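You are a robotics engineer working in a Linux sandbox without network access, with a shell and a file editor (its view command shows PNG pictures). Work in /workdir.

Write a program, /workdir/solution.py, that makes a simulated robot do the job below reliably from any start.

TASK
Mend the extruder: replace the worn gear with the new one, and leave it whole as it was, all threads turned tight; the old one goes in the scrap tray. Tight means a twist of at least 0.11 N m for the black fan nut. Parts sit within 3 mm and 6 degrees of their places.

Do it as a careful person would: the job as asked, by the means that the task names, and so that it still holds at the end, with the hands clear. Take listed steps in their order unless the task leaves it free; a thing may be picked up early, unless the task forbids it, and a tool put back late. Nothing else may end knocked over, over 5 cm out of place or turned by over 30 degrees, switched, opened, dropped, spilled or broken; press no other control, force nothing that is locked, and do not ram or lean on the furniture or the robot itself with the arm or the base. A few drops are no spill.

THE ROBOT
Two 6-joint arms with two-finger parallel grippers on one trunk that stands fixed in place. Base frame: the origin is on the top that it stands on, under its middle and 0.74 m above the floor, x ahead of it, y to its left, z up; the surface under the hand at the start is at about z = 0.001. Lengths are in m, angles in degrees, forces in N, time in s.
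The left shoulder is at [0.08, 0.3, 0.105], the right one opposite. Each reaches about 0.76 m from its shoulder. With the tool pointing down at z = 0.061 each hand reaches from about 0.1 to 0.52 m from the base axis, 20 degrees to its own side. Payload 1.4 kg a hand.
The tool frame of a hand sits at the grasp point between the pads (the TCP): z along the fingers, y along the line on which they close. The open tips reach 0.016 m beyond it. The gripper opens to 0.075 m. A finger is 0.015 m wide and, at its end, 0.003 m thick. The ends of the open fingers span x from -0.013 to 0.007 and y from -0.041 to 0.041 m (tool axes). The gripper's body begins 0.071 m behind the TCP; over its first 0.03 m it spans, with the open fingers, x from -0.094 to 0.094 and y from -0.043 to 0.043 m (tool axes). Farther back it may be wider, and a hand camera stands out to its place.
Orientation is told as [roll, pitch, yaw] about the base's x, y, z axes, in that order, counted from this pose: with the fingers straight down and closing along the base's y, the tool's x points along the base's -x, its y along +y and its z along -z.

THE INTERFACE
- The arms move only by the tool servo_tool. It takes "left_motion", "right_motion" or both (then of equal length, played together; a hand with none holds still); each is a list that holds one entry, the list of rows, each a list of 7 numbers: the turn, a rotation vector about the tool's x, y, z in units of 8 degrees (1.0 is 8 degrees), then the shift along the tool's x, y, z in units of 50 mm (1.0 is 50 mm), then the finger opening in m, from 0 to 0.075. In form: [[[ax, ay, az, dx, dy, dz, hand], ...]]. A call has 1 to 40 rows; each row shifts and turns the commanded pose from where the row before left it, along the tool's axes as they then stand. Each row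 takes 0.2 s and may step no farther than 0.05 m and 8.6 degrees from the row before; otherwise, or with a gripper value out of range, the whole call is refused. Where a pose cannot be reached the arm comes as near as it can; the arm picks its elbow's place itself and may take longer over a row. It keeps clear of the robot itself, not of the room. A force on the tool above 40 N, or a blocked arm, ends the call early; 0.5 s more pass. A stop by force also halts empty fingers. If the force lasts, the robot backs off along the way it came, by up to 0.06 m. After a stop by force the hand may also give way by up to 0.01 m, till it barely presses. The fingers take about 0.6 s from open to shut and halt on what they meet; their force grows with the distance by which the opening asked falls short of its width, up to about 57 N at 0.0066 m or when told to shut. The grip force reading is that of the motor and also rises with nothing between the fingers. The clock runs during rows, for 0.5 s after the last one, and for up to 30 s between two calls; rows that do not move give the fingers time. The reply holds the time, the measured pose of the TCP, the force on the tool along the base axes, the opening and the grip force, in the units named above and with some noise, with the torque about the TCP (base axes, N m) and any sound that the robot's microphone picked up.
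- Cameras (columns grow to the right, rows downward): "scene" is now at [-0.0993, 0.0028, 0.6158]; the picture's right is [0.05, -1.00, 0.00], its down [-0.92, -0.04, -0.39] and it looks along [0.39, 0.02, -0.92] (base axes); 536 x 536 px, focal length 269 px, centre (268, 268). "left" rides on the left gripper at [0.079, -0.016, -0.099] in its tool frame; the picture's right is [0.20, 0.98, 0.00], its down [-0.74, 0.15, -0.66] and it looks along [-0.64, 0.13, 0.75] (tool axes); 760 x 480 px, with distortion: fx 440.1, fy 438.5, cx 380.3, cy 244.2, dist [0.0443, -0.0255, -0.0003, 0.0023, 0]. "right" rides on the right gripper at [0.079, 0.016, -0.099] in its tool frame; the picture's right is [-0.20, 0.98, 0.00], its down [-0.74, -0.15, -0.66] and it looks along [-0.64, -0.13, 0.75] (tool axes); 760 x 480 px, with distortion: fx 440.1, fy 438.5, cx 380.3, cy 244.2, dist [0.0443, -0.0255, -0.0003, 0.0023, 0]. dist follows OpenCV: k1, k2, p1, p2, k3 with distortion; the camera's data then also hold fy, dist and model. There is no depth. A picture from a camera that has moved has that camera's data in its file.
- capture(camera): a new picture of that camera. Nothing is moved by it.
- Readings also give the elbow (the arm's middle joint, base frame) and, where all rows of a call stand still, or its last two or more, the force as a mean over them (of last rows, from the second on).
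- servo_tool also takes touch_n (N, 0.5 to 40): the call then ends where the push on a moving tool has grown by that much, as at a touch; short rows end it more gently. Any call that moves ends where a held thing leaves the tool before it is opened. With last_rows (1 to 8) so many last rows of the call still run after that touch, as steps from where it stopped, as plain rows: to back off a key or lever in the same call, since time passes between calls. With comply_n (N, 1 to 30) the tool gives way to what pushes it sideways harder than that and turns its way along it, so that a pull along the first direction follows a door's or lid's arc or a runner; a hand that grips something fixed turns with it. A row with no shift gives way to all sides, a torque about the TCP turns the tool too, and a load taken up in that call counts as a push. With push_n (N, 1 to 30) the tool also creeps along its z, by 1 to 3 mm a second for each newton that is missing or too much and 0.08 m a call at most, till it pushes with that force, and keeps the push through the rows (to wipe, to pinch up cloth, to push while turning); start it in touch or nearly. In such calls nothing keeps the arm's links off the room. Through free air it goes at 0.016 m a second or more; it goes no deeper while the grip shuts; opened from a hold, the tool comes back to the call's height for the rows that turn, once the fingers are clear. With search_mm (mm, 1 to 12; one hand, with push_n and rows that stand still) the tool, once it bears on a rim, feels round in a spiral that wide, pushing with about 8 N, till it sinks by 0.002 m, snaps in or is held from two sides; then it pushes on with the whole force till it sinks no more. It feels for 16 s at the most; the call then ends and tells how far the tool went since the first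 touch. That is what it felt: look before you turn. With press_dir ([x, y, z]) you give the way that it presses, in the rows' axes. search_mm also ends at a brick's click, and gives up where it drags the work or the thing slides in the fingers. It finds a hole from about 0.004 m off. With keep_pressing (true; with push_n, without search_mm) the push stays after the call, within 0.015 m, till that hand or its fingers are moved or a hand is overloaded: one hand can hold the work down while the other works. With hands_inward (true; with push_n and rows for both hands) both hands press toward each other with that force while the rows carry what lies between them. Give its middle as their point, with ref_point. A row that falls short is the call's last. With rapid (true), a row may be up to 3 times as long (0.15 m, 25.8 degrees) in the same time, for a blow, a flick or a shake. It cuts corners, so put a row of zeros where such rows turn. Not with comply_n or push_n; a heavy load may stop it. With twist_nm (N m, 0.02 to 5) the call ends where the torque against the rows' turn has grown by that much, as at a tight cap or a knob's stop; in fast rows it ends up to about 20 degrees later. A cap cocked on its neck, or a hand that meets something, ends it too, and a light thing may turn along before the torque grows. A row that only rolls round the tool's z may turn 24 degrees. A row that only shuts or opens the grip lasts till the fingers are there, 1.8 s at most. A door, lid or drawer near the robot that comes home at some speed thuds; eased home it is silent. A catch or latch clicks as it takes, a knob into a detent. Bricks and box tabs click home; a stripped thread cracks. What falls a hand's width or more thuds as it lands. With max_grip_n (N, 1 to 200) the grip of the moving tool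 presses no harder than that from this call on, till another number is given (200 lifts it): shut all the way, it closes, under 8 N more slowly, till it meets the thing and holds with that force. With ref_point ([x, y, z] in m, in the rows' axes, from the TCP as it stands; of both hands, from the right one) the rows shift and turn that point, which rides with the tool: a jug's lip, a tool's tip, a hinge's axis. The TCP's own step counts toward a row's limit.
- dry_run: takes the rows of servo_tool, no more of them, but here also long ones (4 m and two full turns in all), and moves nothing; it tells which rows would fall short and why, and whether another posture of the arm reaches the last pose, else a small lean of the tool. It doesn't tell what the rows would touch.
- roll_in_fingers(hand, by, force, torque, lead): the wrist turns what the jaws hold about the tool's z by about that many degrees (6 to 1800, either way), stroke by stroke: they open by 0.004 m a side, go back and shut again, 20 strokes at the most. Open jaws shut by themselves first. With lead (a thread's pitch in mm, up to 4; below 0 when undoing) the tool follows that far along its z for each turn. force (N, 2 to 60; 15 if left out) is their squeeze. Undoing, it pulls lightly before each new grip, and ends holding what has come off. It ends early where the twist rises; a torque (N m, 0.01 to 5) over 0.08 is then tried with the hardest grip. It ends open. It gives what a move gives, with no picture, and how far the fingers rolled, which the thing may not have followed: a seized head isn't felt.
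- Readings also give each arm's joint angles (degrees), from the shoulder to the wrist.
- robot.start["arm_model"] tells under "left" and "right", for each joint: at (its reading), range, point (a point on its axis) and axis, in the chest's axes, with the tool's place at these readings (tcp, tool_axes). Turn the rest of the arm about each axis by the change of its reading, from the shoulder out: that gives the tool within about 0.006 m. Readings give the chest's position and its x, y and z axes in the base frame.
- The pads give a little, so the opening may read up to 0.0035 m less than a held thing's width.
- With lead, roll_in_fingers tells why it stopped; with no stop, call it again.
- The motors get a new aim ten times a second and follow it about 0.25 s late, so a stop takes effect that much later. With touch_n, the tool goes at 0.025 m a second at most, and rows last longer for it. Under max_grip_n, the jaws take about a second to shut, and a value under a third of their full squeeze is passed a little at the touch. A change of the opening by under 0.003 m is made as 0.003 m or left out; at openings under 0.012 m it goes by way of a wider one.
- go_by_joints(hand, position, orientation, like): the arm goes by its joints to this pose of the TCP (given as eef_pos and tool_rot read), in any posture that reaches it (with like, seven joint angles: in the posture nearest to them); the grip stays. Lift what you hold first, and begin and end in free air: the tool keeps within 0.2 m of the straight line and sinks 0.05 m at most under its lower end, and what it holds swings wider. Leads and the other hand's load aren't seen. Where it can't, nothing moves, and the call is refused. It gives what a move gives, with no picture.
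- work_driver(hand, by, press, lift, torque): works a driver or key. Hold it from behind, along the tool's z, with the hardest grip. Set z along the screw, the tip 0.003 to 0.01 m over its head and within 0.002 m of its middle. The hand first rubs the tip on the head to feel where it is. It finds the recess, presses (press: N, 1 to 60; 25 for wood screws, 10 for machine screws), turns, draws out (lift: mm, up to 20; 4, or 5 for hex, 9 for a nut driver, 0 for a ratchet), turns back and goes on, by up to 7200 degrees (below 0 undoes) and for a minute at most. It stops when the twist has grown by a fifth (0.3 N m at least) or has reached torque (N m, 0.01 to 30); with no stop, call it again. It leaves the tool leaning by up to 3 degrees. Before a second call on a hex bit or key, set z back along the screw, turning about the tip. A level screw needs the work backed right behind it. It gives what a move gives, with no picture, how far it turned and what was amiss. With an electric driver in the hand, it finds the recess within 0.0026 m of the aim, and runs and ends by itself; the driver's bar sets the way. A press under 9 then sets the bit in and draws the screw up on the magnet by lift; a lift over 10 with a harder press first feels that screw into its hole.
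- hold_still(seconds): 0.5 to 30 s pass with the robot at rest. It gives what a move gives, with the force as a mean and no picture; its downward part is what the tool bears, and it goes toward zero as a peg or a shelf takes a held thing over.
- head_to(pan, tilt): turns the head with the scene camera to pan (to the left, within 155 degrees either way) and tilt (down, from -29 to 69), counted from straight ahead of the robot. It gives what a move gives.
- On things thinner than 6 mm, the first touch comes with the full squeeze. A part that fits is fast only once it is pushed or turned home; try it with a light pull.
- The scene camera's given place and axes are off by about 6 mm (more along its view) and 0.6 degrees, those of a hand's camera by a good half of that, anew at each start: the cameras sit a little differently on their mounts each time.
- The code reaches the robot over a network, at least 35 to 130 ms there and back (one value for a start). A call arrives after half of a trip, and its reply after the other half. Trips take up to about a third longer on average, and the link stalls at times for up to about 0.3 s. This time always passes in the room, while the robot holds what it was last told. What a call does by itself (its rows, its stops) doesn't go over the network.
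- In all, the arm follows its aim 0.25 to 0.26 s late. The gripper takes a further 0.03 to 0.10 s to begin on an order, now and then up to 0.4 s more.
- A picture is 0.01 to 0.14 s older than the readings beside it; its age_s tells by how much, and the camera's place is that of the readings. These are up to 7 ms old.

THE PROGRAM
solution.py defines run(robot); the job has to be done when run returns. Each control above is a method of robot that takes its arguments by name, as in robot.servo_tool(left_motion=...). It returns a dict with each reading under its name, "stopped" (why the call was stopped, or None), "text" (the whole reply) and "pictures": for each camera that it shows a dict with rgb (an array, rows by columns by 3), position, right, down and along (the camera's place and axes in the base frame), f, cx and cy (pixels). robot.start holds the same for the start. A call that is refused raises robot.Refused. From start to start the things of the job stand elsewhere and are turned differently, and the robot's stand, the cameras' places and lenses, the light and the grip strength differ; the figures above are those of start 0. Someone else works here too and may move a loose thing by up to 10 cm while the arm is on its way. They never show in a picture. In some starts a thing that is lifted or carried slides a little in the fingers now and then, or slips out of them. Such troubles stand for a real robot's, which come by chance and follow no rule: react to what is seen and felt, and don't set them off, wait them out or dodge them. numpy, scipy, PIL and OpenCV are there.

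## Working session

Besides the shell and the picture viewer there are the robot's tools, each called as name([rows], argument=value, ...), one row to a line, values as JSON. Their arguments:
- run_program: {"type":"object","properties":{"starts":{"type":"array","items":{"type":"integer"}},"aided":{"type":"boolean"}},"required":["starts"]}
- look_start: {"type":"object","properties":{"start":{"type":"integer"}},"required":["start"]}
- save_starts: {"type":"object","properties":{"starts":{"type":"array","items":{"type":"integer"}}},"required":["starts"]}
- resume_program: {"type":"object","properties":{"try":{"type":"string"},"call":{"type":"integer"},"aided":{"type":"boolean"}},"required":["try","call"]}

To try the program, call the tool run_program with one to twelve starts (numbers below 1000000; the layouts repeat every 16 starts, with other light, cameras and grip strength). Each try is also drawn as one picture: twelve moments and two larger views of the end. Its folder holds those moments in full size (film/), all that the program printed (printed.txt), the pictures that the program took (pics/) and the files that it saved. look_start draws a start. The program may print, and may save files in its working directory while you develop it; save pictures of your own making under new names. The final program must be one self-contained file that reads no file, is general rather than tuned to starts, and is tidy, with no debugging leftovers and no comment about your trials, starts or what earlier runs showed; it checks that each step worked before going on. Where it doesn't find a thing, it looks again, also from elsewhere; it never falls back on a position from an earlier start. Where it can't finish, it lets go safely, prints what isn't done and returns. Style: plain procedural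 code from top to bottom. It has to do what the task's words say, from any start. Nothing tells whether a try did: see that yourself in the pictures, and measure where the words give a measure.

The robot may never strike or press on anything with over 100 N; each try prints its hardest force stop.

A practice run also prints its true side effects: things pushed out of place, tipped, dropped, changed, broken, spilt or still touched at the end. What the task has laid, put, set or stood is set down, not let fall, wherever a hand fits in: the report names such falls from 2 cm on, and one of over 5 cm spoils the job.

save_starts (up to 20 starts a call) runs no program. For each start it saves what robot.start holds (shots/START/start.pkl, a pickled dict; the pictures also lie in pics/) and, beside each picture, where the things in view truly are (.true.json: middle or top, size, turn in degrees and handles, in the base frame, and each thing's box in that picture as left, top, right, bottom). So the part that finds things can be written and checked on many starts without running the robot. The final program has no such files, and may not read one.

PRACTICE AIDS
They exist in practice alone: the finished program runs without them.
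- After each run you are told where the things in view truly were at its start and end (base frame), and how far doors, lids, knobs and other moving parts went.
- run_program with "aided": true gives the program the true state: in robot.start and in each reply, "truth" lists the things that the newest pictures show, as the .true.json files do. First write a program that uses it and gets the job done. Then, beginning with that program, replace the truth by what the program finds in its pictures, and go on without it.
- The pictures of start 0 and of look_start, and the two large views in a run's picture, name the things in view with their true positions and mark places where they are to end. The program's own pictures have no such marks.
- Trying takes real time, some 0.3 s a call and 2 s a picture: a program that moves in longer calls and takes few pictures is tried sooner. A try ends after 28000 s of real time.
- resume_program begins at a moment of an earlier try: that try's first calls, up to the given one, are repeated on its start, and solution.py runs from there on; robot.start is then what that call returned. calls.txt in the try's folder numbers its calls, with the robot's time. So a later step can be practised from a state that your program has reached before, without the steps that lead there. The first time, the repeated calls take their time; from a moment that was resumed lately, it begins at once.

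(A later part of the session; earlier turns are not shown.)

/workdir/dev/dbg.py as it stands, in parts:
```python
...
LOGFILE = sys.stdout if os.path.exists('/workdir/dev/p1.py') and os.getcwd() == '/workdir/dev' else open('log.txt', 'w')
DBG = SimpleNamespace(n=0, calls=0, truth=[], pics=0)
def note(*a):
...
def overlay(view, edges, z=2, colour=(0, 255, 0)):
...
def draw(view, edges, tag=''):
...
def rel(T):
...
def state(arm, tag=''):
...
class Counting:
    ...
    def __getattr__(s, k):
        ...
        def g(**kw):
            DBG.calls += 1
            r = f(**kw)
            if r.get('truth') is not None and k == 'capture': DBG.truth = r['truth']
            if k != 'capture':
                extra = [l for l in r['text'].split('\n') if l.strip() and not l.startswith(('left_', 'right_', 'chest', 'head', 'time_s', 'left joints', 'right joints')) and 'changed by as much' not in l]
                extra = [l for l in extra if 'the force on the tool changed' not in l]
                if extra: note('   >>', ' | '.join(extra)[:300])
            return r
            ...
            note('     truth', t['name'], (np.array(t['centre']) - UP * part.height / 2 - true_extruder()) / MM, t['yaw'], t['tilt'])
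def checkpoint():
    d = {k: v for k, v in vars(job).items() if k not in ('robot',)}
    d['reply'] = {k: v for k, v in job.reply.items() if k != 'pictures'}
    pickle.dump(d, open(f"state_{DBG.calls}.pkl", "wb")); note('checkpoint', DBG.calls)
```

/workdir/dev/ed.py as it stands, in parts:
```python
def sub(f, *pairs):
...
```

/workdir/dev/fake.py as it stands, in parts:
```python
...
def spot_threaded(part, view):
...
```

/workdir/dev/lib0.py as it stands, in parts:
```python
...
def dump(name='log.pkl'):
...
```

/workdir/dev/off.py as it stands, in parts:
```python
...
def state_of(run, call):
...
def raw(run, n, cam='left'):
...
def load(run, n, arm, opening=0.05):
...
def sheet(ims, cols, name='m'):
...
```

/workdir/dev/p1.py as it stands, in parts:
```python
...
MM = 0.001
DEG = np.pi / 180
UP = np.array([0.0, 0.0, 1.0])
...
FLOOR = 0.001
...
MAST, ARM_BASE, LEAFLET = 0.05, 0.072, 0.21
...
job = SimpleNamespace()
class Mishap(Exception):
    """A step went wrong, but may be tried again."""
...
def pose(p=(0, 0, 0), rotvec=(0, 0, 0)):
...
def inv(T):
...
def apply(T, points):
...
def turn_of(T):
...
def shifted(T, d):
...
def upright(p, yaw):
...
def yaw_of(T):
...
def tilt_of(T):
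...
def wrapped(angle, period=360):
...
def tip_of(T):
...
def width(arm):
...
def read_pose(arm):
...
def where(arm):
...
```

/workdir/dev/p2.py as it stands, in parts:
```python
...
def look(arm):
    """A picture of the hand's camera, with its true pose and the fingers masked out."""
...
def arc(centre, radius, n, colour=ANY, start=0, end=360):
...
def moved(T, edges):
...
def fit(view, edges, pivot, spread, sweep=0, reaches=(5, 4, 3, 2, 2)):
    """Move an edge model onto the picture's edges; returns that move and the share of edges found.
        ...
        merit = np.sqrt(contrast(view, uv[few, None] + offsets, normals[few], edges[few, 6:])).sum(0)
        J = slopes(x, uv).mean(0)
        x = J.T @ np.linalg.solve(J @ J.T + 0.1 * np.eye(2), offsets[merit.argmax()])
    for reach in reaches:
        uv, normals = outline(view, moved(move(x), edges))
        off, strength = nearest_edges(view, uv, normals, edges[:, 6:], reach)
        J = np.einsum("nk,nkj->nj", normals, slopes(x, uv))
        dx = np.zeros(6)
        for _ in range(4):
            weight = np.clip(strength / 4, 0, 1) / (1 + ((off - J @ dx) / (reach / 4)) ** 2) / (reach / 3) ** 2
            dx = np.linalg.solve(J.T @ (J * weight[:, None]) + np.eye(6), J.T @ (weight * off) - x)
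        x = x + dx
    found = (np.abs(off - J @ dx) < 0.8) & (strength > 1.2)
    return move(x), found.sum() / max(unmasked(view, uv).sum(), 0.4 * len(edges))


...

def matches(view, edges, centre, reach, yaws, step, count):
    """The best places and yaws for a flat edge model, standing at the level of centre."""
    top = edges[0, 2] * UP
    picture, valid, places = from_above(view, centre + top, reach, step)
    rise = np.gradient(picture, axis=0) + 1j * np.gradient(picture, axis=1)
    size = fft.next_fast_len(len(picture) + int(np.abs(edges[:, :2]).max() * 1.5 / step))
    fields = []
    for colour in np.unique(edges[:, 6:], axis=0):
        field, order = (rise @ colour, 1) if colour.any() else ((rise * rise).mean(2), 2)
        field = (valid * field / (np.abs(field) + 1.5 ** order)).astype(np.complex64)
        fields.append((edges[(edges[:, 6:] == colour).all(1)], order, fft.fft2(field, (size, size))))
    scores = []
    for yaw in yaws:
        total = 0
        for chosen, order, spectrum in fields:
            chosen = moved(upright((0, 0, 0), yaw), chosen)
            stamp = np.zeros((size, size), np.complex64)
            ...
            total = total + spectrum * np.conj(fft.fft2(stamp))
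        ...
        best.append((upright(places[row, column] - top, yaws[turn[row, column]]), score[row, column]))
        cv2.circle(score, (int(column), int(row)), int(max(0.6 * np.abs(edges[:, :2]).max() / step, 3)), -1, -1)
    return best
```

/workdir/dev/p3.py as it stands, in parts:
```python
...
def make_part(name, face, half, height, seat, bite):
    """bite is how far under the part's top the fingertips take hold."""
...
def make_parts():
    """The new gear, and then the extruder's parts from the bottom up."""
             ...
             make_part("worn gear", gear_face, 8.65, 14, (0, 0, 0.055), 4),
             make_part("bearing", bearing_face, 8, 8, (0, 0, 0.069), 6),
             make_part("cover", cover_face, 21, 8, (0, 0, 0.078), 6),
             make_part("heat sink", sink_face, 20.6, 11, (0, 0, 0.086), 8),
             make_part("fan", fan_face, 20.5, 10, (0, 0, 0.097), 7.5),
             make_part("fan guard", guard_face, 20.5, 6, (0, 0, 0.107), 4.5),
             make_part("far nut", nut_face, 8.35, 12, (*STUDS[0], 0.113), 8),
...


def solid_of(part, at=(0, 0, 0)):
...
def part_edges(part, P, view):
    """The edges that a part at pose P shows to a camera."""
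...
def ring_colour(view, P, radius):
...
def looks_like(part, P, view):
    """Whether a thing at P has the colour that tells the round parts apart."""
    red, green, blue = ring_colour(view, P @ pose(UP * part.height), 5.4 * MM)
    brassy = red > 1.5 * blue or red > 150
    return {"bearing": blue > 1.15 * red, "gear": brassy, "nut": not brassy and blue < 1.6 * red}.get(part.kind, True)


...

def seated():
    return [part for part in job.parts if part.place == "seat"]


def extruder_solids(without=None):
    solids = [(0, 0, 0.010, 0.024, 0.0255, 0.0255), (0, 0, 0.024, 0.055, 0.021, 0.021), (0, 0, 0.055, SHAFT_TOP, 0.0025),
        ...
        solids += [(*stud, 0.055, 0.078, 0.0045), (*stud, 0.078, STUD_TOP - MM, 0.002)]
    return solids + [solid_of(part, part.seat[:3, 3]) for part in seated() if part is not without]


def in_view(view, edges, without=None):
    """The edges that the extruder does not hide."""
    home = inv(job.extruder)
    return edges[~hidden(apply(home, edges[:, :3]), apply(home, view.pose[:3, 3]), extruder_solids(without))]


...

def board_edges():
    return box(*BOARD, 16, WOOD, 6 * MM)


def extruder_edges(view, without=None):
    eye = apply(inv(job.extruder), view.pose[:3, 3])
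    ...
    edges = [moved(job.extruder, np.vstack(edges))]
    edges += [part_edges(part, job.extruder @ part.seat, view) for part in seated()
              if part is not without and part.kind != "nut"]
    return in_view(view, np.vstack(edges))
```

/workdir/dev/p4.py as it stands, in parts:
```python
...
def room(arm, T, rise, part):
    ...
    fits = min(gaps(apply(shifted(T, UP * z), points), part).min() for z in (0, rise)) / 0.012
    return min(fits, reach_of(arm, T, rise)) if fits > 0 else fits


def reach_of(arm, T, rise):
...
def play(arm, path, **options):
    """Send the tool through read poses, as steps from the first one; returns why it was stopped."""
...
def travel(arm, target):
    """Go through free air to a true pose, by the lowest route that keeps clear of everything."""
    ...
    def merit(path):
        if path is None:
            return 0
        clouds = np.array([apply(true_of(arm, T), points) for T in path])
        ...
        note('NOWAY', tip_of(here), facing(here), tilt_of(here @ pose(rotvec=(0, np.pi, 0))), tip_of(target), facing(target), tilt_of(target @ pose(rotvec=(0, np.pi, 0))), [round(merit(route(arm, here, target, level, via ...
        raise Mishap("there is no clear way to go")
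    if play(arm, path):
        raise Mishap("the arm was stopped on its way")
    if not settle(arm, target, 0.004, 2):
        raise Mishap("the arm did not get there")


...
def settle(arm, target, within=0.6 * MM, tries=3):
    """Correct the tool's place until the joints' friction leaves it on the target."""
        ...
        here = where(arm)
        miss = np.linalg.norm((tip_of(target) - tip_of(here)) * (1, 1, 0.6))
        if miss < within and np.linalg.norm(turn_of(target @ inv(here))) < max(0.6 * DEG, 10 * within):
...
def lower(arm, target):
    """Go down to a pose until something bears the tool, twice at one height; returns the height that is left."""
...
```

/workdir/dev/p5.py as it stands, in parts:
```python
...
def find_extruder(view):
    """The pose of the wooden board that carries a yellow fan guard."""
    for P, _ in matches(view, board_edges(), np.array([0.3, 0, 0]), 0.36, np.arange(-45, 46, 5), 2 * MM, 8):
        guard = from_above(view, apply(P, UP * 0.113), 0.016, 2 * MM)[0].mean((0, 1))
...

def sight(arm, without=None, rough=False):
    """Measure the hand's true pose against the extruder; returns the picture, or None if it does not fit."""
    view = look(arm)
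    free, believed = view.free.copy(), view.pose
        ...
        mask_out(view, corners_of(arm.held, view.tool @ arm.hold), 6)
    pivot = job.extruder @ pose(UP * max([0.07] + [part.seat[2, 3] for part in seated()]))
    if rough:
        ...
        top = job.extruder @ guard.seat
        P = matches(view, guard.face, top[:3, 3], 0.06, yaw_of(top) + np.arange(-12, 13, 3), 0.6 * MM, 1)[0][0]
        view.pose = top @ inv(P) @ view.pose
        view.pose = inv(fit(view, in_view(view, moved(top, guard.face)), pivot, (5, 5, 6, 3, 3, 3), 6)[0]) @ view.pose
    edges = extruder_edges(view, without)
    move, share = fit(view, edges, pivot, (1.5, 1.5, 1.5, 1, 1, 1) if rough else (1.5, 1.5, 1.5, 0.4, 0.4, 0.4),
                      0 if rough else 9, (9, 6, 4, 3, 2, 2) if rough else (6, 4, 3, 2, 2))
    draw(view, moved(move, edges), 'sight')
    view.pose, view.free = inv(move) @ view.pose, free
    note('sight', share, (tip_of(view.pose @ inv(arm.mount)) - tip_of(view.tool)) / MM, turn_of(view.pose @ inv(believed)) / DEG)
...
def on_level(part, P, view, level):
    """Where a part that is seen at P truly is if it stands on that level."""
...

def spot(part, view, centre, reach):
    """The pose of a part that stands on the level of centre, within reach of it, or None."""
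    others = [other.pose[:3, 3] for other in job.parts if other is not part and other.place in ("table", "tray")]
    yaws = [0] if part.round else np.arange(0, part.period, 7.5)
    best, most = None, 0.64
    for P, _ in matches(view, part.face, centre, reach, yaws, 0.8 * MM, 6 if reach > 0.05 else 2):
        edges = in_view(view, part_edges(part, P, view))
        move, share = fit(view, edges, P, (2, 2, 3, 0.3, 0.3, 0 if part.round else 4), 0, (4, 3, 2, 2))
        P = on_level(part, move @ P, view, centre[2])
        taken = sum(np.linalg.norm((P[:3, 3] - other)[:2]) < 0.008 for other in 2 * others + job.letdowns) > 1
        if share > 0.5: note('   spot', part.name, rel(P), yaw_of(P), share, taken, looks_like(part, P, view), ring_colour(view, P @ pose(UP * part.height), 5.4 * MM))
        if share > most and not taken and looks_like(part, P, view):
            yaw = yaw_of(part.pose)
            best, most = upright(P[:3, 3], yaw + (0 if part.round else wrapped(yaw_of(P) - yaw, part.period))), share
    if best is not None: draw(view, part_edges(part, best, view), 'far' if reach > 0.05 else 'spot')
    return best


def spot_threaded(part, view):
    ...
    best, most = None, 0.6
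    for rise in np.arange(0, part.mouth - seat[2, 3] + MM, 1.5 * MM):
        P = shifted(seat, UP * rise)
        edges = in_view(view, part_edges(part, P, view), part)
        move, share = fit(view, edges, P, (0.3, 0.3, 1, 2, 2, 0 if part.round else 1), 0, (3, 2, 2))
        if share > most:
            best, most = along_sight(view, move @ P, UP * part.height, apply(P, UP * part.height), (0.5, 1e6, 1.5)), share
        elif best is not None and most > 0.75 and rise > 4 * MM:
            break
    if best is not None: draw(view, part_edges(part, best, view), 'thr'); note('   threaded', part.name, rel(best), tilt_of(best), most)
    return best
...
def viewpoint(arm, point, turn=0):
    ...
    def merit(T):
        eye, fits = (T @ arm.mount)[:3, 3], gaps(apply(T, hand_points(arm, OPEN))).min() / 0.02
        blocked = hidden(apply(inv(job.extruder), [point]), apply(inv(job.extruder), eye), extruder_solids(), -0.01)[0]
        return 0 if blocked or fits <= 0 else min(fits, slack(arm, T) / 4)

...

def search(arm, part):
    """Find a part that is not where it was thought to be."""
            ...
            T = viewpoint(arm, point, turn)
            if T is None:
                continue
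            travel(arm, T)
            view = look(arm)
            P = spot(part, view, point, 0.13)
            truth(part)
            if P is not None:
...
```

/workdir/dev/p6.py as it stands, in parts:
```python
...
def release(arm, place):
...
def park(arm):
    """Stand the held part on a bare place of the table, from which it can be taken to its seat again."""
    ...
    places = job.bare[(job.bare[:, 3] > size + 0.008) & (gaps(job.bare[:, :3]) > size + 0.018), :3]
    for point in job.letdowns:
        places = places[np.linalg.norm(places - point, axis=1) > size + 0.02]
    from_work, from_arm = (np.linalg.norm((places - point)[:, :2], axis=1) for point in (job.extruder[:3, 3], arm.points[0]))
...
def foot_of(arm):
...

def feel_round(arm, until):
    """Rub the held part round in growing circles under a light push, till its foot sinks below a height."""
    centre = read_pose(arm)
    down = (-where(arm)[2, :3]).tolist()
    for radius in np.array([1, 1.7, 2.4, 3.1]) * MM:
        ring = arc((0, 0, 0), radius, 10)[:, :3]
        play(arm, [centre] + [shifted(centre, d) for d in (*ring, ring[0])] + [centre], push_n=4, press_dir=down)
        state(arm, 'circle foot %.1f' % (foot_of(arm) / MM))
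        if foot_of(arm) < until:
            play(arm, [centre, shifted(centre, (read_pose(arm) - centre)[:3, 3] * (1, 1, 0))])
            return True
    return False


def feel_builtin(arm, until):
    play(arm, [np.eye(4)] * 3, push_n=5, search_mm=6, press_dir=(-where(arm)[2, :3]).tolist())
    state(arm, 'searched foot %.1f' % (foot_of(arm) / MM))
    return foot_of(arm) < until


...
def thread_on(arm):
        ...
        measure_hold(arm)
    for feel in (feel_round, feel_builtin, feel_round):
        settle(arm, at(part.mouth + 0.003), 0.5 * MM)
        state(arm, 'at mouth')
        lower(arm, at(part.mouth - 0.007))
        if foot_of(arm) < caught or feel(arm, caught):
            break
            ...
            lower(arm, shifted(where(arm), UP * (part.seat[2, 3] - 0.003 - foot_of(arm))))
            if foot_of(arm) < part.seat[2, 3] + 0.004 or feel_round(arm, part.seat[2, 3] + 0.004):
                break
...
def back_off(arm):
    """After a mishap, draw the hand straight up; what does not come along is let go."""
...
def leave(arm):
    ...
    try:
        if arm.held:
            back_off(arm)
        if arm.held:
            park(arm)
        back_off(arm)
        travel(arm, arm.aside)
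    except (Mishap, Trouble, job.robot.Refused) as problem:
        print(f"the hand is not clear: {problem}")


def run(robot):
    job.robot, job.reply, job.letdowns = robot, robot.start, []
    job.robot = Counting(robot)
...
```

View /workdir/pics/m.png

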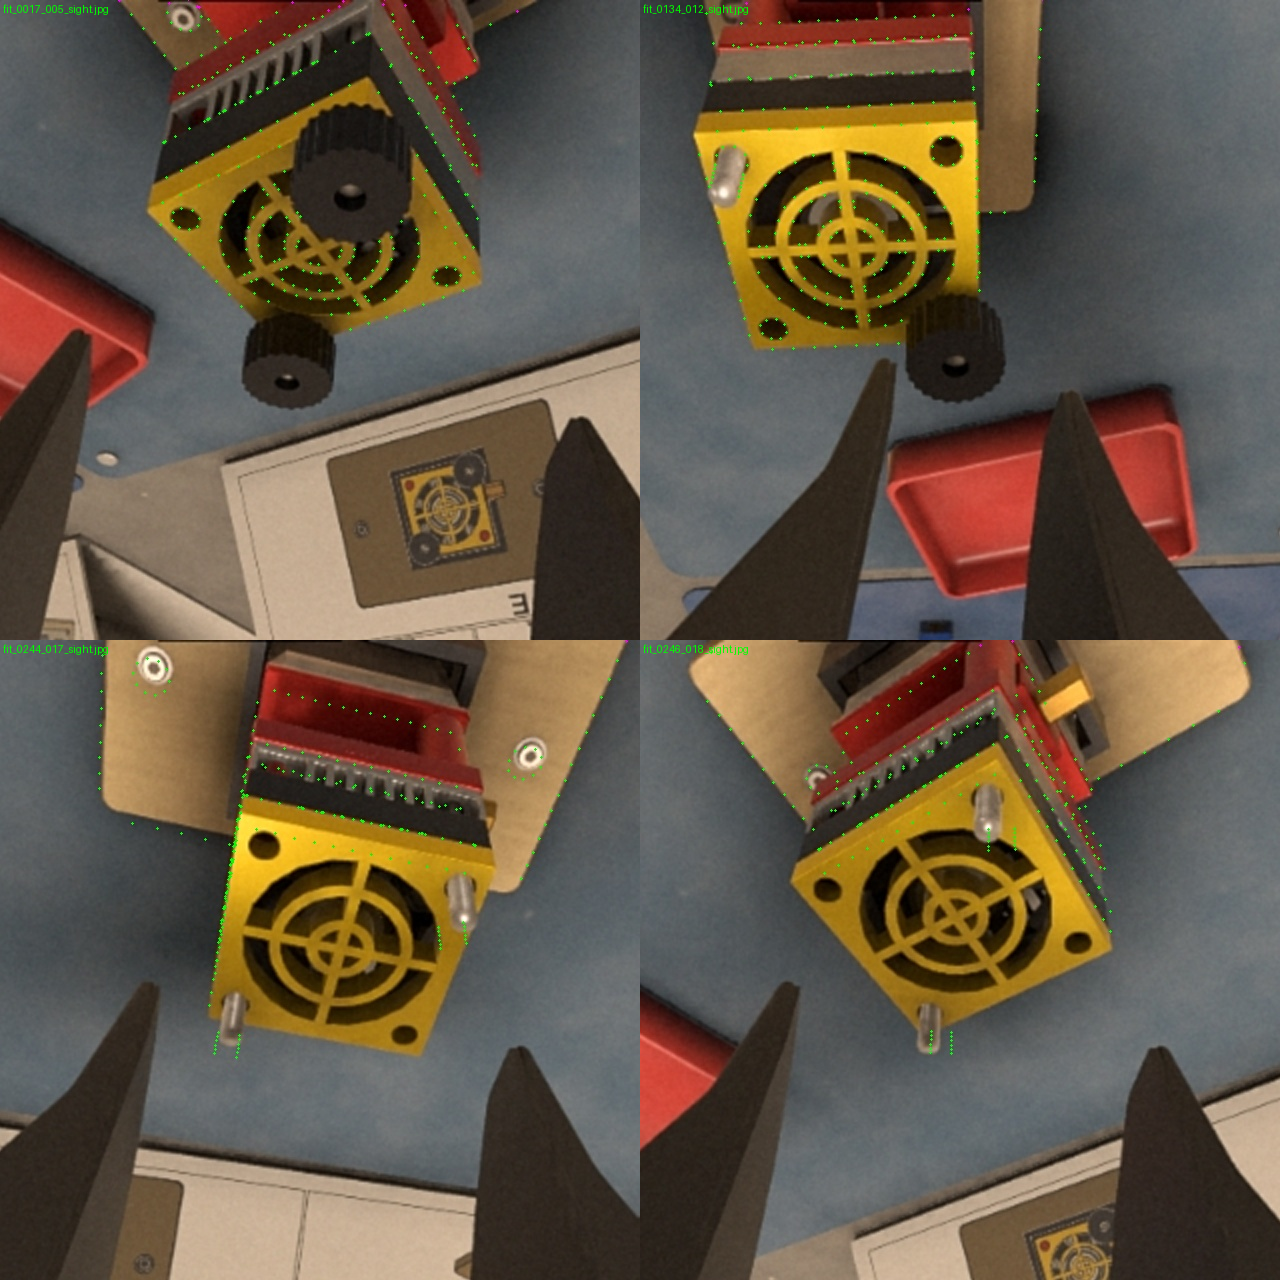

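```bash
cd /workdir/dev; cat > /tmp/edit1.py <<'EOF'
from ed import sub
sub('p3.py',
('''             make_part("bearing", bearing_face, 8, 8, (0, 0, 0.069), 6),''','''             make_part("bearing", bearing_face, 8, 8, (0, 0, 0.069), 5),'''),
('''(0, 0, 0.097), 7.5),''','''(0, 0, 0.097), 7),'''),
('''(0, 0, 0.107), 4.5),''','''(0, 0, 0.107), 3.5),'''),
('''    """Whether a thing at P has the colour that tells the round parts apart."""
    red, green, blue = ring_colour(view, P @ pose(UP * part.height), 5.4 * MM)
    brassy = red > 1.5 * blue or red > 150
    return {"bearing": blue > 1.15 * red, "gear": brassy, "nut": not brassy and blue < 1.6 * red}.get(part.kind, True)
''','''    """Whether a thing at P has the colour that tells a part from others of its shape."""
    red, green, blue = ring_colour(view, P @ pose(UP * part.height), (5.4 if part.round else 19) * MM)
    dark = red < min(1.5 * blue, 150) and blue < 1.6 * red
    brassy = red > min(1.5 * blue, 150) and green > 0.55 * red
    return {"bearing": blue > 1.15 * red, "gear": brassy, "nut": dark, "fan": dark}.get(part.kind, True)
'''),
('''def seated():
    return [part for part in job.parts if part.place == "seat"]


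def extruder_solids(without=None):''','''def stacked(loose=None, rise=None):
    """The seated parts and their poses on the extruder; a loose one is left out, or put in above its seat."""
    stack = [(part, part.seat) for part in job.parts if part.place == "seat" and part is not loose]
    return stack if rise is None else stack + [(loose, shifted(loose.seat, UP * rise))]


def extruder_solids(stack):'''),
('''[solid_of(part, part.seat[:3, 3]) for part in seated() if part is not without]''','''[solid_of(part, P[:3, 3]) for part, P in stack]'''),
('''def in_view(view, edges, without=None):''','''def in_view(view, edges, stack):'''),
('''extruder_solids(without))]''','''extruder_solids(stack))]'''),
('''def extruder_edges(view, without=None):''','''def extruder_edges(view, stack):'''),
('''    edges += [part_edges(part, job.extruder @ part.seat, view) for part in seated()
              if part is not without and part.kind != "nut"]
    return in_view(view, np.vstack(edges))''','''    edges += [part_edges(part, job.extruder @ P, view) for part, P in stack if part.kind != "nut"]
    return in_view(view, np.vstack(edges), stack)'''),
)
sub('p2.py',
('''int(max(0.6 * np.abs(edges[:, :2]).max() / step, 3)), -1, -1)''','''int(apart / step), -1, -1)'''),
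('''def matches(view, edges, centre, reach, yaws, step, count):''','''def matches(view, edges, centre, reach, yaws, step, count=1, apart=3 * MM):'''),
)
sub('p5.py',
('''np.arange(-45, 46, 5), 2 * MM, 8):''','''np.arange(-45, 46, 5), 2 * MM, 8, 0.036):'''),
('''def sight(arm, without=None, rough=False):
    """Measure the hand's true pose against the extruder; returns the picture, or None if it does not fit."""
''','''def rises(part, step):
    """The heights above its seat at which a part may have come to rest."""
    return np.arange(0, np.clip(part.pose[2, 3] + 0.002, part.seat[2, 3], part.mouth) - part.seat[2, 3] + MM, step)


def sight(arm, loose=None, rough=False):
    """Measure the hand's true pose against the extruder, on which a loose part may or may not be.

    Returns the picture, or None if it does not fit.
    """
'''),
('''[part.seat[2, 3] for part in seated()]))''','''[P[2, 3] for _, P in stacked()]))'''),
('''0.6 * MM, 1)[0][0]''','''0.6 * MM)[0][0]'''),
('''in_view(view, moved(top, guard.face)), pivot''','''in_view(view, moved(top, guard.face), stacked()), pivot'''),
('''    edges = extruder_edges(view, without)
    move, share = fit(view, edges, pivot, (1.5, 1.5, 1.5, 1, 1, 1) if rough else (1.5, 1.5, 1.5, 0.4, 0.4, 0.4),
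                      0 if rough else 9, (9, 6, 4, 3, 2, 2) if rough else (6, 4, 3, 2, 2))
    draw(view, moved(move, edges), 'sight')
''','''    doubt = (1.5, 1.5, 1.5, *[1 if rough else 0.4] * 3)
    models = [extruder_edges(view, stacked(loose, rise)) for rise in [None, *(rises(loose, 2 * MM) if loose else [])]]
    fits = [fit(view, edges, pivot, doubt, sweep, reaches) for edges in models
            for sweep, reaches in ((0, (9, 6, 4, 3, 2, 2)), (9, (6, 4, 3, 2, 2)))]
    move, share = max(fits, key=lambda found: found[1])
    draw(view, moved(move, models[np.argmax([f[1] for f in fits]) // 2]), 'sight'); note('   shares', np.array([f[1] for f in fits]))
'''),
('''def spot(part, view, centre, reach):
    """The pose of a part that stands on the level of centre, within reach of it, or None."""
    others = [other.pose[:3, 3] for other in job.parts if other is not part and other.place in ("table", "tray")]
    yaws = [0] if part.round else np.arange(0, part.period, 7.5)
    best, most = None, 0.64
    for P, _ in matches(view, part.face, centre, reach, yaws, 0.8 * MM, 6 if reach > 0.05 else 2):
        edges = in_view(view, part_edges(part, P, view))
        move, share = fit(view, edges, P, (2, 2, 3, 0.3, 0.3, 0 if part.round else 4), 0, (4, 3, 2, 2))
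        P = on_level(part, move @ P, view, centre[2])
        taken = sum(np.linalg.norm((P[:3, 3] - other)[:2]) < 0.008 for other in 2 * others + job.letdowns) > 1
        if share > 0.5: note('   spot', part.name, rel(P), yaw_of(P), share, taken, looks_like(part, P, view), ring_colour(view, P @ pose(UP * part.height), 5.4 * MM))
        if share > most and not taken and looks_like(part, P, view):
            yaw = yaw_of(part.pose)
            best, most = upright(P[:3, 3], yaw + (0 if part.round else wrapped(yaw_of(P) - yaw, part.period))), share
    if best is not None: draw(view, part_edges(part, best, view), 'far' if reach > 0.05 else 'spot')
    return best
''','''def spot(part, view, centre, reach, ruled_out=()):
    """The pose of a part that stands on the level of centre, within reach of it, or None."""
    others = [other.pose[:3, 3] for other in job.parts if other is not part and other.place in ("table", "tray")]
    yaws = [0] if part.round else np.arange(0, part.period, 7.5)
    guesses = [P for P, _ in matches(view, part.face, centre, reach, yaws, 0.8 * MM, 12 if reach > 0.05 else 4)]
    yaw, best, most = yaw_of(part.pose), None, 0.64
    for P in guesses + [upright(centre, yaw)]:
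        edges = part_edges(part, P, view)
        shown = in_view(view, edges, stacked(part))
        move, share = fit(view, shown, P, (2, 2, 3, 3, 3, 0) if part.round else (2, 2, 3, 1, 1, 4), 0, (4, 3, 2, 2))
        P = on_level(part, move @ P, view, centre[2])
        place = apply(P, UP * part.height) - UP * part.height
        share = share * min(1.3 * len(shown) / len(edges), 1) + 0.1 * (np.linalg.norm(place - part.pose[:3, 3]) < 0.006)
        taken = any(np.linalg.norm((place - other)[:2]) < 0.008 for other in (*others, *ruled_out))
        if share > 0.55: note('   spot', part.name, rel(P), yaw_of(P), 'tilt', tilt_of(P), share, taken, looks_like(part, P, view), ring_colour(view, P @ pose(UP * part.height), (5.4 if part.round else 19) * MM))
        if share > most and not taken and not over_motor(P) and looks_like(part, P, view):
            best, most = upright(place, yaw + (0 if part.round else wrapped(yaw_of(P) - yaw, part.period))), share
    if best is not None: draw(view, part_edges(part, best, view), 'far' if reach > 0.05 else 'spot')
    return best
'''),
('''    for rise in np.arange(0, part.mouth - seat[2, 3] + MM, 1.5 * MM):
        P = shifted(seat, UP * rise)
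        edges = in_view(view, part_edges(part, P, view), part)
''','''    for rise in rises(part, 1.5 * MM):
        P = shifted(seat, UP * rise)
        edges = in_view(view, part_edges(part, P, view), stacked(part))
'''),
('''        elif best is not None and most > 0.75 and rise > 4 * MM:
            break
''',''),
('''extruder_solids(), -0.01)[0]
        return 0 if blocked or fits <= 0 else''','''extruder_solids(stacked()), -0.01)[0]
        return 0 if blocked or fits <= 0 or dead_end(T) else'''),
('''            if T is None:
                continue
            travel(arm, T)
            view = look(arm)
            P = spot(part, view, point, 0.13)
''','''            if T is None or not arrives(arm, T):
                continue
            view = look(arm)
            P = spot(part, view, point, 0.13, () if turn else job.letdowns)
'''),
('''def search(arm, part):''','''def arrives(arm, target):
    try:
        travel(arm, target)
    except Mishap:
        back_off(arm)
        return False
    return True


def search(arm, part):'''),
)
sub('p3.py',
('''def board_edges():''','''def over_motor(P):
    return (np.abs((inv(job.extruder) @ P)[:2, 3]) < 0.028).all()


def board_edges():'''))
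sub('p4.py',
('''    return min(fits, reach_of(arm, T, rise)) if fits > 0 else fits
''','''    return min(fits, reach_of(arm, T, rise)) if fits > 0 and not dead_end(T) else 0


def dead_end(T):
    """Whether the hand has failed before to get to a pose like this one, at any height."""
    return any(np.linalg.norm((T - failed)[:2, 3]) < 0.02 and np.linalg.norm(turn_of(T @ inv(failed))) < 15 * DEG
               for failed in job.dead_ends)
'''),
('''        raise Mishap("there is no clear way to go")
    if play(arm, path):
        raise Mishap("the arm was stopped on its way")
    if not settle(arm, target, 0.004, 2):
        raise Mishap("the arm did not get there")
''','''    if path is None or play(arm, path) or not settle(arm, target, 0.004, 2):
        job.dead_ends = job.dead_ends[-5:] + [target]
        raise Mishap("the hand did not get to where it should")
'''),
('''    if path is None:
        note('NOWAY',''','''    if path is None: note('NOWAY','''),
('''np.linalg.norm((tip_of(target) - tip_of(here)) * (1, 1, 0.6))''','''np.linalg.norm(tip_of(target) - tip_of(here))'''),
)
sub('p6.py',
('''    for point in job.letdowns:
''','''    places = places[np.linalg.norm(places, axis=1) > MAST + 0.11]
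    for point in job.letdowns:
'''),
('''def feel_round(arm, until):
    """Rub the held part round in growing circles under a light push, till its foot sinks below a height."""
    centre = read_pose(arm)
    down = (-where(arm)[2, :3]).tolist()
    for radius in np.array([1, 1.7, 2.4, 3.1]) * MM:
        ring = arc((0, 0, 0), radius, 10)[:, :3]
        play(arm, [centre] + [shifted(centre, d) for d in (*ring, ring[0])] + [centre], push_n=4, press_dir=down)
        state(arm, 'circle foot %.1f' % (foot_of(arm) / MM))
        if foot_of(arm) < until:
            play(arm, [centre, shifted(centre, (read_pose(arm) - centre)[:3, 3] * (1, 1, 0))])
            return True
    return False


def feel_builtin(arm, until):
    play(arm, [np.eye(4)] * 3, push_n=5, search_mm=6, press_dir=(-where(arm)[2, :3]).tolist())
    state(arm, 'searched foot %.1f' % (foot_of(arm) / MM))
    return foot_of(arm) < until
''','''def feel_in(arm, until):
    """Feel round for the hole under a light push; says whether the held part's foot sank below a height."""
    before = where(arm) @ arm.hold
    play(arm, [np.eye(4)] * 3, push_n=5, search_mm=5, press_dir=(-where(arm)[2, :3]).tolist())
    state(arm, 'searched foot %.1f' % (foot_of(arm) / MM))
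    return foot_of(arm) < until and np.linalg.norm((where(arm) @ arm.hold - before)[:2, 3]) < 0.005
'''),
('''    for feel in (feel_round, feel_builtin, feel_round):
''','''    for _ in range(4):
'''),
('''or feel(arm, caught):''','''or feel_in(arm, caught):'''),
('''or feel_round(arm, part.seat[2, 3] + 0.004):''','''or feel_in(arm, part.seat[2, 3] + 0.004):'''),
('''    try:
        if arm.held:
            back_off(arm)
        if arm.held:
            park(arm)
        back_off(arm)
        travel(arm, arm.aside)
    except (Mishap, Trouble, job.robot.Refused) as problem:
        print(f"the hand is not clear: {problem}")
''','''    for attempt in range(5):
        try:
            back_off(arm)
            if arm.held and attempt < 3:
                park(arm)
            elif arm.held:
                lower(arm, shifted(where(arm), UP * (FLOOR - foot_of(arm))))
                release(arm, "lost")
                back_off(arm)
            travel(arm, arm.aside)
            return
        except (Mishap, Trouble, job.robot.Refused) as problem:
            print(f"the hand is not yet clear: {problem}")
'''),
('''job.robot, job.reply, job.letdowns = robot, robot.start, []''','''job.robot, job.reply, job.letdowns, job.dead_ends = robot, robot.start, [], []'''),
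)
sub('dbg.py',
('''            r = f(**kw)
''','''            r = f(**kw)
            if k == 'capture' and hasattr(job, 'arm') and LOGFILE is not sys.stdout: snapshot()
'''),
('''def checkpoint():''','''SNAP = None
def snapshot():
    global SNAP
    if SNAP is None: SNAP = open('snaps.pkl', 'wb')
    a = job.arm
    pickle.dump((DBG.calls, dict(parts=[(p.place, p.pose, p.tight) for p in job.parts], tray=job.tray, extruder=job.extruder, width=width(a), letdowns=job.letdowns, held=a.held and a.held.name,
        arm={k: v for k, v in vars(a).items() if k not in ('held', 'sightings')}, sightings=a.sightings[:5] + a.sightings[5:][-10:])), SNAP); SNAP.flush()
def checkpoint():'''))
EOF
python3 /tmp/edit1.py 2>&1 || (cp /tmp/edit1.py ./_e.py && python3 _e.py; rm _e.py); grep -n "seated()\|extruder_solids(\|in_view(" p*.py
cat >> off.py <<'EOF'
_SN = {}
def snap(run, call):
    """restore the light state saved at a capture and return (arm, view)"""
    if run not in _SN:
        f = open(f'/workdir/runs/{run}/snaps.pkl', 'rb'); d = {}
        try:
            while True: k, v = pickle.load(f); d[k] = v
        except EOFError: pass
        _SN[run] = d
    import copy
    s = copy.deepcopy(_SN[run][call]); job.extruder, job.tray, job.letdowns, job.dead_ends = s['extruder'], s['tray'], s['letdowns'], []
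    job.parts = make_parts(); job.reply = {'time_s': 0}
    for p, (a, b, c) in zip(job.parts, s['parts']): p.place, p.pose, p.tight = a, b, c
    arm = job.arm = SimpleNamespace(**s['arm'], sightings=s['sightings'], held=next((p for p in job.parts if p.name == s['held']), None))
    return arm, load(run, call, arm, s['width'])
def named(n): return next(p for p in job.parts if p.name == n)
EOF
```

```text
Traceback (most recent call last):
  File "/tmp/edit1.py", line 1, in <module>
    from ed import sub
ModuleNotFoundError: No module named 'ed'
p3.py:126:def extruder_solids(stack):
p3.py:135:def in_view(view, edges, stack):
p3.py:138:    return edges[~hidden(apply(home, edges[:, :3]), apply(home, view.pose[:3, 3]), extruder_solids(stack))]
p3.py:162:    return in_view(view, np.vstack(edges), stack)
p5.py:116:        view.pose = inv(fit(view, in_view(view, moved(top, guard.face), stacked()), pivot, (5, 5, 6, 3, 3, 3), 6)[0]) @ view.pose
p5.py:162:        shown = in_view(view, edges, stacked(part))
p5.py:183:        edges = in_view(view, part_edges(part, P, view), stacked(part))
p5.py:219:        blocked = hidden(apply(inv(job.extruder), [point]), apply(inv(job.extruder), eye), extruder_solids(stacked()), -0.01)[0]
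```

```bash
cd /workdir/dev; cat > t10.py <<'EOF'
from off import *
import re, time
draw = lambda *a: None
_note = note
for st in eval(sys.argv[1]):
    run_ = f'012_start{st}'
    L = open(f'/workdir/runs/{run_}/printed.txt').read().split('\n')
    cps = [i for i, l in enumerate(L) if 'checkpoint' in l]
    order = ['near nut', 'far nut', 'fan guard', 'fan', 'heat sink', 'cover', 'bearing', 'worn gear', 'new gear', 'bearing', 'cover', 'heat sink']
    for k, i in enumerate(cps):
        if k < 2: continue
        c = int(L[i].split()[-1])
        j0 = i
        if k >= 8:
            j0 = next((j for j in range(i, len(L)) if 'let go at' in L[j]), None)
            if j0 is None: continue
        j = next((j for j in range(j0, len(L)) if '] sight' in L[j]), None)
        if j is None: continue
        n = int(L[j][1:].split()[0])
        arm = state_of(run_, c); job.dead_ends = []
        part = named(order[k])
        if k >= 8: part.place, part.pose = 'threaded', shifted(job.extruder @ part.seat, UP * .001)
        job.robot = SimpleNamespace(capture=lambda camera: {'pictures': {camera: raw(run_, n, camera)}})
        job.reply[arm.side + '_grip_width'] = part.opening
        out = []
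        note = lambda *a: out.append(' '.join(str(round(float(x), 2) if isinstance(x, (float, np.floating)) else x) for x in a))
        t = time.time(); v = sight(arm, part); P = v and spot_threaded(part, v)
        print(st, part.name, '| OLD', L[j].split('sight')[1], '| NEW', ' '.join(out), '%.1fs' % (time.time() - t))
EOF
python3 t10.py "[27,29,18,20]"
```

```text
[0 478]    shares [0.5  0.51 0.77 0.77 0.71 0.71]
[0 478] sight 0.773 [1.48 1.43 0.81] [-0.39  0.09 -0.  ]
[0 478]    threaded fan guard [ -0.03   0.03 107.  ] 0.217 0.977
27 fan guard | OLD  0.601 [-3.82  1.52  0.21] [-0.34 -0.95 -0.05] | NEW  0.3s
[0 520]    shares [0.43 0.43 0.5  0.71 0.46 0.64]
[0 520] sight 0.71 [3.31 0.74 2.17] [-0.02  1.88 -0.25]
[0 520]    threaded fan [ 0.14 -0.01 96.96] 0.554 0.906
27 fan | OLD  0.594 [-2.02  0.87  1.8 ] [-0.08  0.08 -0.23] | NEW  0.3s
[0 556]    shares [0.57 0.57 0.79 0.79 0.75 0.75]
[0 556] sight 0.787 [ 0.5   0.1  -0.51] [-0.16  0.4  -0.29]
[0 556]    threaded heat sink [-0.19 -0.03 86.16] 0.576 0.978
27 heat sink | OLD  0.669 [0.88 0.3  0.05] [-0.28  0.68 -0.38] | NEW  0.3s
[0 590]    shares [0.44 0.44 0.85 0.85 0.84 0.84]
[0 590] sight 0.852 [-0.87 -0.52  0.06] [ 0.05 -0.21  0.01]
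[0 590]    threaded cover [-0.08 -0.03 78.17] 0.539 0.982
27 cover | OLD  0.868 [ 0.4  -0.19  0.63] [-0.12  0.38 -0.1 ] | NEW  0.3s
[0 618]    shares [0.82 0.82 0.8  0.81 0.67 0.66]
[0 618] sight 0.82 [-1.79 -1.02 -1.53] [ 0.57 -0.59  0.2 ]
[0 618]    threaded bearing [-0.06 -0.03 68.59] 0.734 0.931
27 bearing | OLD  0.856 [-1.84 -0.98 -1.54] [ 0.56 -0.61  0.21] | NEW  0.3s
[0 819]    shares [0.84 0.84 0.79 0.79 0.8  0.8 ]
[0 819] sight 0.84 [-0.25 -0.8  -0.24] [-0.01 -0.07 -0.08]
[0 819]    threaded worn gear [ 0.12 -0.18 55.96] 0.616 0.849
27 worn gear | OLD  0.84 [-0.25 -0.8  -0.25] [-0.01 -0.07 -0.08] | NEW  0.3s
[0 854]    shares [0.89 0.91 0.7  0.7  0.77 0.77 0.65 0.65]
[0 854] sight 0.911 [-0.09 -0.37 -0.25] [-0.02  0.09 -0.12]
[0 854]    threaded new gear [ 0.1   0.3  55.79] 1.079 0.88
27 new gear | OLD  0.911 [-1.74  0.1   1.21] [ 0.04 -0.28 -0.08] | NEW  0.3s
[0 900]    shares [0.7  0.7  0.73 0.73 0.66 0.63 0.61 0.61]
[0 900] sight 0.734 [ 1.74  0.28 -0.19] [0.1  0.34 0.31]
[0 900]    threaded bearing [ 0.12  0.12 69.07] 1.341 0.706
27 bearing | OLD  0.686 [ 0.57 -0.07 -0.19] [ 0.02 -0.09  0.16] | NEW  0.3s
[0 945]    shares [0.44 0.44 0.76 0.76 0.75 0.75 0.47 0.63]
[0 945] sight 0.76 [0.96 0.81 1.07] [-0.24  0.45 -0.11]
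[0 945]    threaded cover [-0.08  0.28 78.13] 0.133 0.947
27 cover | OLD  0.469 [2.17 1.78 0.32] [-0.2   0.32  0.07] | NEW  0.3s
[0 476]    shares [0.51 0.51 0.76 0.75 0.71 0.71]
[0 476] sight 0.756 [1.92 1.29 0.17] [-0.39  0.15  0.21]
[0 476]    threaded fan guard [ -0.05   0.03 107.03] 0.317 0.972
29 fan guard | OLD  0.581 [-3.35  1.4  -0.96] [-0.27 -0.97  0.08] | NEW  0.3s
[0 521]    shares [0.4  0.4  0.41 0.64 0.39 0.58]
[0 521] sight 0.642 [3.34 0.57 2.38] [ 0.1   1.39 -0.49]
[0 521]    threaded fan [ 0.14  0.08 96.89] 0.445 0.831
29 fan | OLD  0.549 [-2.37  1.14  2.24] [-0.15 -0.6  -0.43] | NEW  0.3s
[0 554]    shares [0.57 0.58 0.78 0.78 0.75 0.75]
[0 554] sight 0.784 [ 0.19 -0.02 -0.38] [-0.11  0.24 -0.45]
[0 554]    threaded heat sink [-0.23 -0.04 86.21] 0.689 0.961
29 heat sink | OLD  0.663 [0.76 0.19 0.22] [-0.24  0.6  -0.46] | NEW  0.3s
[0 583]    shares [0.44 0.44 0.89 0.89 0.92 0.92]
[0 583] sight 0.919 [-0.12  0.28  1.15] [-0.07  0.15 -0.06]
[0 583]    threaded cover [ 0.01 -0.06 79.7 ] 0.807 0.974
29 cover | OLD  0.943 [0.28 0.37 0.6 ] [-0.08  0.24 -0.11] | NEW  0.3s
[0 611]    shares [0.69 0.69 0.78 0.79 0.69 0.7 ]
[0 611] sight 0.786 [-0.63 -0.32 -1.72] [ 0.5  -0.34  0.33]
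[0 611]    threaded bearing [ 0.16  0.08 69.22] 1.404 0.9
29 bearing | OLD  0.721 [-1.01 -0.07 -1.46] [ 0.44 -0.46  0.39] | NEW  0.3s
[0 773]    shares [0.83 0.83 0.81 0.81 0.74 0.75]
[0 773] sight 0.828 [ 0.06 -0.31 -0.22] [ 0.13 -0.1  -0.02]
[0 773]    threaded worn gear [ 0.2  -0.02 54.81] 0.599 0.868
29 worn gear | OLD  0.828 [ 0.06 -0.32 -0.22] [ 0.13 -0.1  -0.02] | NEW  0.3s
[0 808]    shares [0.81 0.81 0.72 0.72 0.75 0.74 0.69 0.69]
[0 808] sight 0.811 [ 0.6  -0.21 -0.44] [ 0.1   0.03 -0.09]
[0 808]    threaded new gear [ 0.29  0.22 55.54] 0.149 0.855
29 new gear | OLD  0.818 [ 0.67  0.14 -0.5 ] [ 0.06 -0.    0.02] | NEW  0.3s
[0 847]    shares [0.73 0.73 0.75 0.75 0.66 0.66 0.64 0.63]
[0 847] sight 0.75 [-0.03  0.07  0.08] [-0.06  0.09 -0.03]
[0 847]    threaded bearing [ 0.09  0.17 68.93] 0.212 0.85
29 bearing | OLD  0.728 [-0.    0.53 -0.06] [0.21 0.26 0.01] | NEW  0.3s
[0 878]    shares [0.44 0.46 0.77 0.77 0.77 0.77 0.66 0.67]
[0 878] sight 0.775 [-0.59  0.42  0.67] [ 0.01 -0.57  0.02]
[0 878]    threaded cover [-0.05  0.12 78.15] 0.177 0.947
29 cover | OLD  0.465 [1.42 0.64 0.03] [-0.18  0.5  -0.08] | NEW  0.3s
[0 499]    shares [0.44 0.49 0.76 0.76 0.7  0.7 ]
[0 499] sight 0.76 [1.67 1.56 0.9 ] [-0.18  0.05  0.19]
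[0 499]    threaded fan guard [ -0.02   0.02 107.  ] 0.155 0.958
18 fan guard | OLD  0.62 [1.8  1.64 0.63] [-0.19  0.06  0.11] | NEW  0.3s
[0 528]    shares [0.43 0.42 0.65 0.66 0.53 0.53]
[0 528] sight 0.656 [-0.79 -0.84  0.51] [-0.1   0.22 -0.11]
[0 528]    threaded fan [ 0.06  0.23 96.91] 0.224 0.818
18 fan | OLD  0.59 [-0.39 -0.58  0.69] [-0.23  0.44 -0.1 ] | NEW  0.2s
[0 554]    shares [0.54 0.53 0.78 0.78 0.76 0.76]
[0 554] sight 0.784 [-0.45 -0.14 -0.19] [ 0.11 -0.24  0.19]
[0 554]    threaded heat sink [-0.14 -0.06 86.13] 0.516 0.961
18 heat sink | OLD  0.641 [0.02 0.08 0.45] [-0.01  0.08  0.08] | NEW  0.2s
[0 582]    shares [0.43 0.43 0.86 0.86 0.9  0.9 ]
[0 582] sight 0.9 [ 0.2  -0.01  0.92] [ 0.03  0.08 -0.06]
[0 582]    threaded cover [-0.03 -0.03 79.84] 0.755 0.982
18 cover | OLD  0.891 [0.8  0.13 0.34] [ 0.01  0.26 -0.17] | NEW  0.3s
[0 612]    shares [0.78 0.77 0.74 0.74 0.61 0.62]
[0 612] sight 0.778 [-1.23  0.4  -0.93] [ 0.36 -0.67  0.2 ]
[0 612]    threaded bearing [-0.03  0.02 68.36] 0.581 0.869
18 bearing | OLD  0.802 [-1.26  0.42 -0.92] [ 0.36 -0.68  0.21] | NEW  0.3s
[0 764]    shares [0.83 0.83 0.76 0.76 0.78 0.78]
[0 764] sight 0.833 [ 0.2  -0.79 -0.11] [ 0.15  0.16 -0.16]
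[0 764]    threaded worn gear [ 0.05 -0.27 55.98] 0.858 0.839
18 worn gear | OLD  0.833 [ 0.19 -0.79 -0.11] [ 0.15  0.16 -0.16] | NEW  0.3s
[0 797]    shares [0.83 0.83 0.78 0.78 0.82 0.82 0.72 0.72]
[0 797] sight 0.832 [-0.55 -0.8  -0.45] [-0.05 -0.01 -0.32]
[0 797]    threaded new gear [ 0.04 -0.19 56.  ] 0.085 0.877
18 new gear | OLD  0.832 [-0.25 -0.58 -0.42] [-0.12 -0.05 -0.28] | NEW  0.3s
[0 844]    shares [0.73 0.73 0.75 0.75 0.73 0.73 0.65 0.64]
[0 844] sight 0.752 [0.53 1.13 0.11] [-0.07 -0.18  0.25]
[0 844]    threaded bearing [ 0.08  0.13 69.11] 1.289 0.766
18 bearing | OLD  0.751 [-0.02  0.14 -0.05] [-0.03 -0.12 -0.02] | NEW  0.3s
[0 885]    shares [0.43 0.44 0.76 0.76 0.75 0.75 0.78 0.78]
[0 885] sight 0.783 [0.66 0.54 4.71] [-0.68  0.73  0.12]
[0 885]    threaded cover [-0.02  0.01 81.91] 0.754 0.913
18 cover | OLD  0.441 [1.15 0.23 0.5 ] [-0.06  0.33 -0.13] | NEW  0.3s
[0 495]    shares [0.43 0.44 0.74 0.74 0.67 0.66]
[0 495] sight 0.742 [ 0.16  0.1  -0.32] [-0.05  0.19  0.19]
[0 495]    threaded fan guard [ -0.03  -0.01 107.01] 0.087 0.956
20 fan guard | OLD  0.56 [-0.08  0.09 -0.02] [-0.01  0.16  0.25] | NEW  0.2s
[0 524]    shares [0.37 0.37 0.67 0.67 0.55 0.55]
[0 524] sight 0.666 [-1.46  1.03  0.18] [-0.01 -0.12  0.2 ]
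[0 524]    threaded fan [-0.02 -0.02 96.95] 0.188 0.891
20 fan | OLD  0.433 [-0.64  1.03  0.17] [-0.   0.2  0.2] | NEW  0.3s
[0 564]    shares [0.44 0.44 0.77 0.77 0.72 0.71]
[0 564] sight 0.77 [-0.98  1.14  0.89] [-0.52  0.23  0.04]
[0 564]    threaded heat sink [-0.05 -0.08 86.02] 0.495 0.977
20 heat sink | OLD  0.531 [-1.18  0.29  1.41] [-0.12  0.27 -0.02] | NEW  0.3s
[0 599]    shares [0.4  0.41 0.81 0.81 0.72 0.72]
[0 599] sight 0.807 [-0.33  1.05 -0.38] [-0.35  0.01  0.15]
[0 599]    threaded cover [-0.07  0.06 78.05] 0.432 0.947
20 cover | OLD  0.823 [1.96 0.92 0.03] [-0.25  0.95 -0.08] | NEW  0.3s
[0 632]    shares [0.7  0.69 0.74 0.74 0.66 0.65]
[0 632] sight 0.743 [-0.72 -2.1   0.75] [ 0.31 -1.11 -0.03]
[0 632]    threaded bearing [ 0.03  0.14 69.09] 0.464 0.843
20 bearing | OLD  0.764 [-0.96 -1.75  0.64] [ 0.16 -1.24 -0.05] | NEW  0.3s
[0 771]    shares [0.82 0.81 0.68 0.69 0.7  0.7 ]
[0 771] sight 0.817 [ 0.22 -0.47  0.45] [ 0.47 -0.03  0.04]
20 worn gear | OLD  0.811 [ 0.21 -0.47  0.44] [ 0.48 -0.03  0.03] | NEW  0.3s
[0 842]    shares [0.85 0.85 0.8  0.8  0.87 0.87 0.8  0.79]
[0 842] sight 0.866 [ 0.41 -0.83  1.  ] [ 0.47 -0.08 -0.36]
[0 842]    threaded new gear [ 0.13 -0.14 56.58] 0.709 0.981
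20 new gear | OLD  0.847 [-0.44  0.58  0.3 ] [ 0.1  -0.01  0.11] | NEW  0.3s
[0 974]    shares [0.7  0.7  0.8  0.8  0.77 0.77 0.67 0.67]
[0 974] sight 0.799 [-0.21  0.49 -0.87] [-0.28 -0.14 -0.11]
[0 974]    threaded bearing [ 0.14  0.25 69.15] 0.731 0.821
20 bearing | OLD  0.706 [-1.11  0.86 -0.03] [0.24 0.07 0.3 ] | NEW  0.4s
[0 1044]    shares [0.43 0.38 0.71 0.71 0.66 0.66 0.72 0.72]
[0 1044] sight 0.722 [-0.31 -0.33  3.38] [ 0.34 -0.1   0.12]
[0 1044]    threaded cover [-0.04  0.   81.92] 0.691 0.922
20 cover | OLD  0.433 [2.18 0.16 0.33] [ 0.03  0.93 -0.39] | NEW  0.3s
```

```bash
cd /workdir/dev; grep -n -A12 "let go at" ../runs/012_start18/printed.txt | tail -14 | cut -c1-200; cat > t11.py <<'EOF'
from off import *
ims = []
for run_, c, n in (('012_start18', None, None), ('012_start29', None, None)):
    L = open(f'/workdir/runs/{run_}/printed.txt').read().split('\n')
    cps = [i for i, l in enumerate(L) if 'checkpoint' in l]
    k = 10 if '18' in run_ else 5
    i = cps[k]; c = int(L[i].split()[-1])
    j0 = next(j for j in range(i, len(L)) if 'let go at' in L[j]) if k > 8 else i
    n = int(next(L[j] for j in range(j0, len(L)) if '] sight' in L[j])[1:].split()[0])
    arm = state_of(run_, c); part = named('cover')
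    view = load(run_, n, arm, part.opening)
    for rise in (0, .004 if k > 8 else .002):
        e = extruder_edges(view, stacked(part, rise))
        move, share = fit(view, e, job.extruder @ pose(UP * .07), (1.5, 1.5, 1.5, .4, .4, .4), 0, (9, 6, 4, 3, 2, 2))
        print(run_, n, rise, share, (apply(move, job.extruder[:3, 3] + UP * .086) - job.extruder[:3, 3]) / MM)
        ims.append(overlay(view, moved(move, e), 3)[:620, 750:1550])
sheet(ims, 2)
EOF
python3 t11.py
```

```text
--
405:[515 917] let go at 79.597
406-[518 921] sight 0.441 [1.15 0.23 0.5 ] [-0.06  0.33 -0.13]
407-[518 921]      truth extruder cover [-0.   0.5 78. ] -90.0 0
408-[520 924] sight 0.456 [ 1.28 -0.93 -0.67] [ 0.5   0.1  -0.09]
409-[520 924]      truth extruder cover [-0.   0.5 78. ] -90.0 0
410-[522 927] sight 0.405 [ 0.41 -0.66  0.59] [-0.02  0.37 -0.24]
411-[522 927]      truth extruder cover [-0.   0.5 78. ] -90.0 0
412-[524 932] sight 0.355 [-0.29 -0.86 -0.15] [ 0.72 -0.33  0.08]
413-[524 932]      truth extruder cover [-0.   0.5 78. ] -90.0 0
414-the cover is not on the extruder; trying again
415-[524 932] MISHAP the cover is not on the extruder
416-[528 934] sight 0.404 [-0.46 -0.48 -0.52] [ 0.26 -0.42 -0.18]
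417-[528 934]      truth extruder cover [-0.   0.5 78. ] -90.0 0
012_start18 518 0 0.7629310344827587 [-0.14 -0.05 85.46]
012_start18 518 0.004 0.7787234042553192 [ 0.    0.09 81.31]
012_start29 305 0 0.8860759493670886 [ 0.58 -0.17 86.11]
012_start29 305 0.002 0.9191489361702128 [ 0.26 -0.22 84.85]
```

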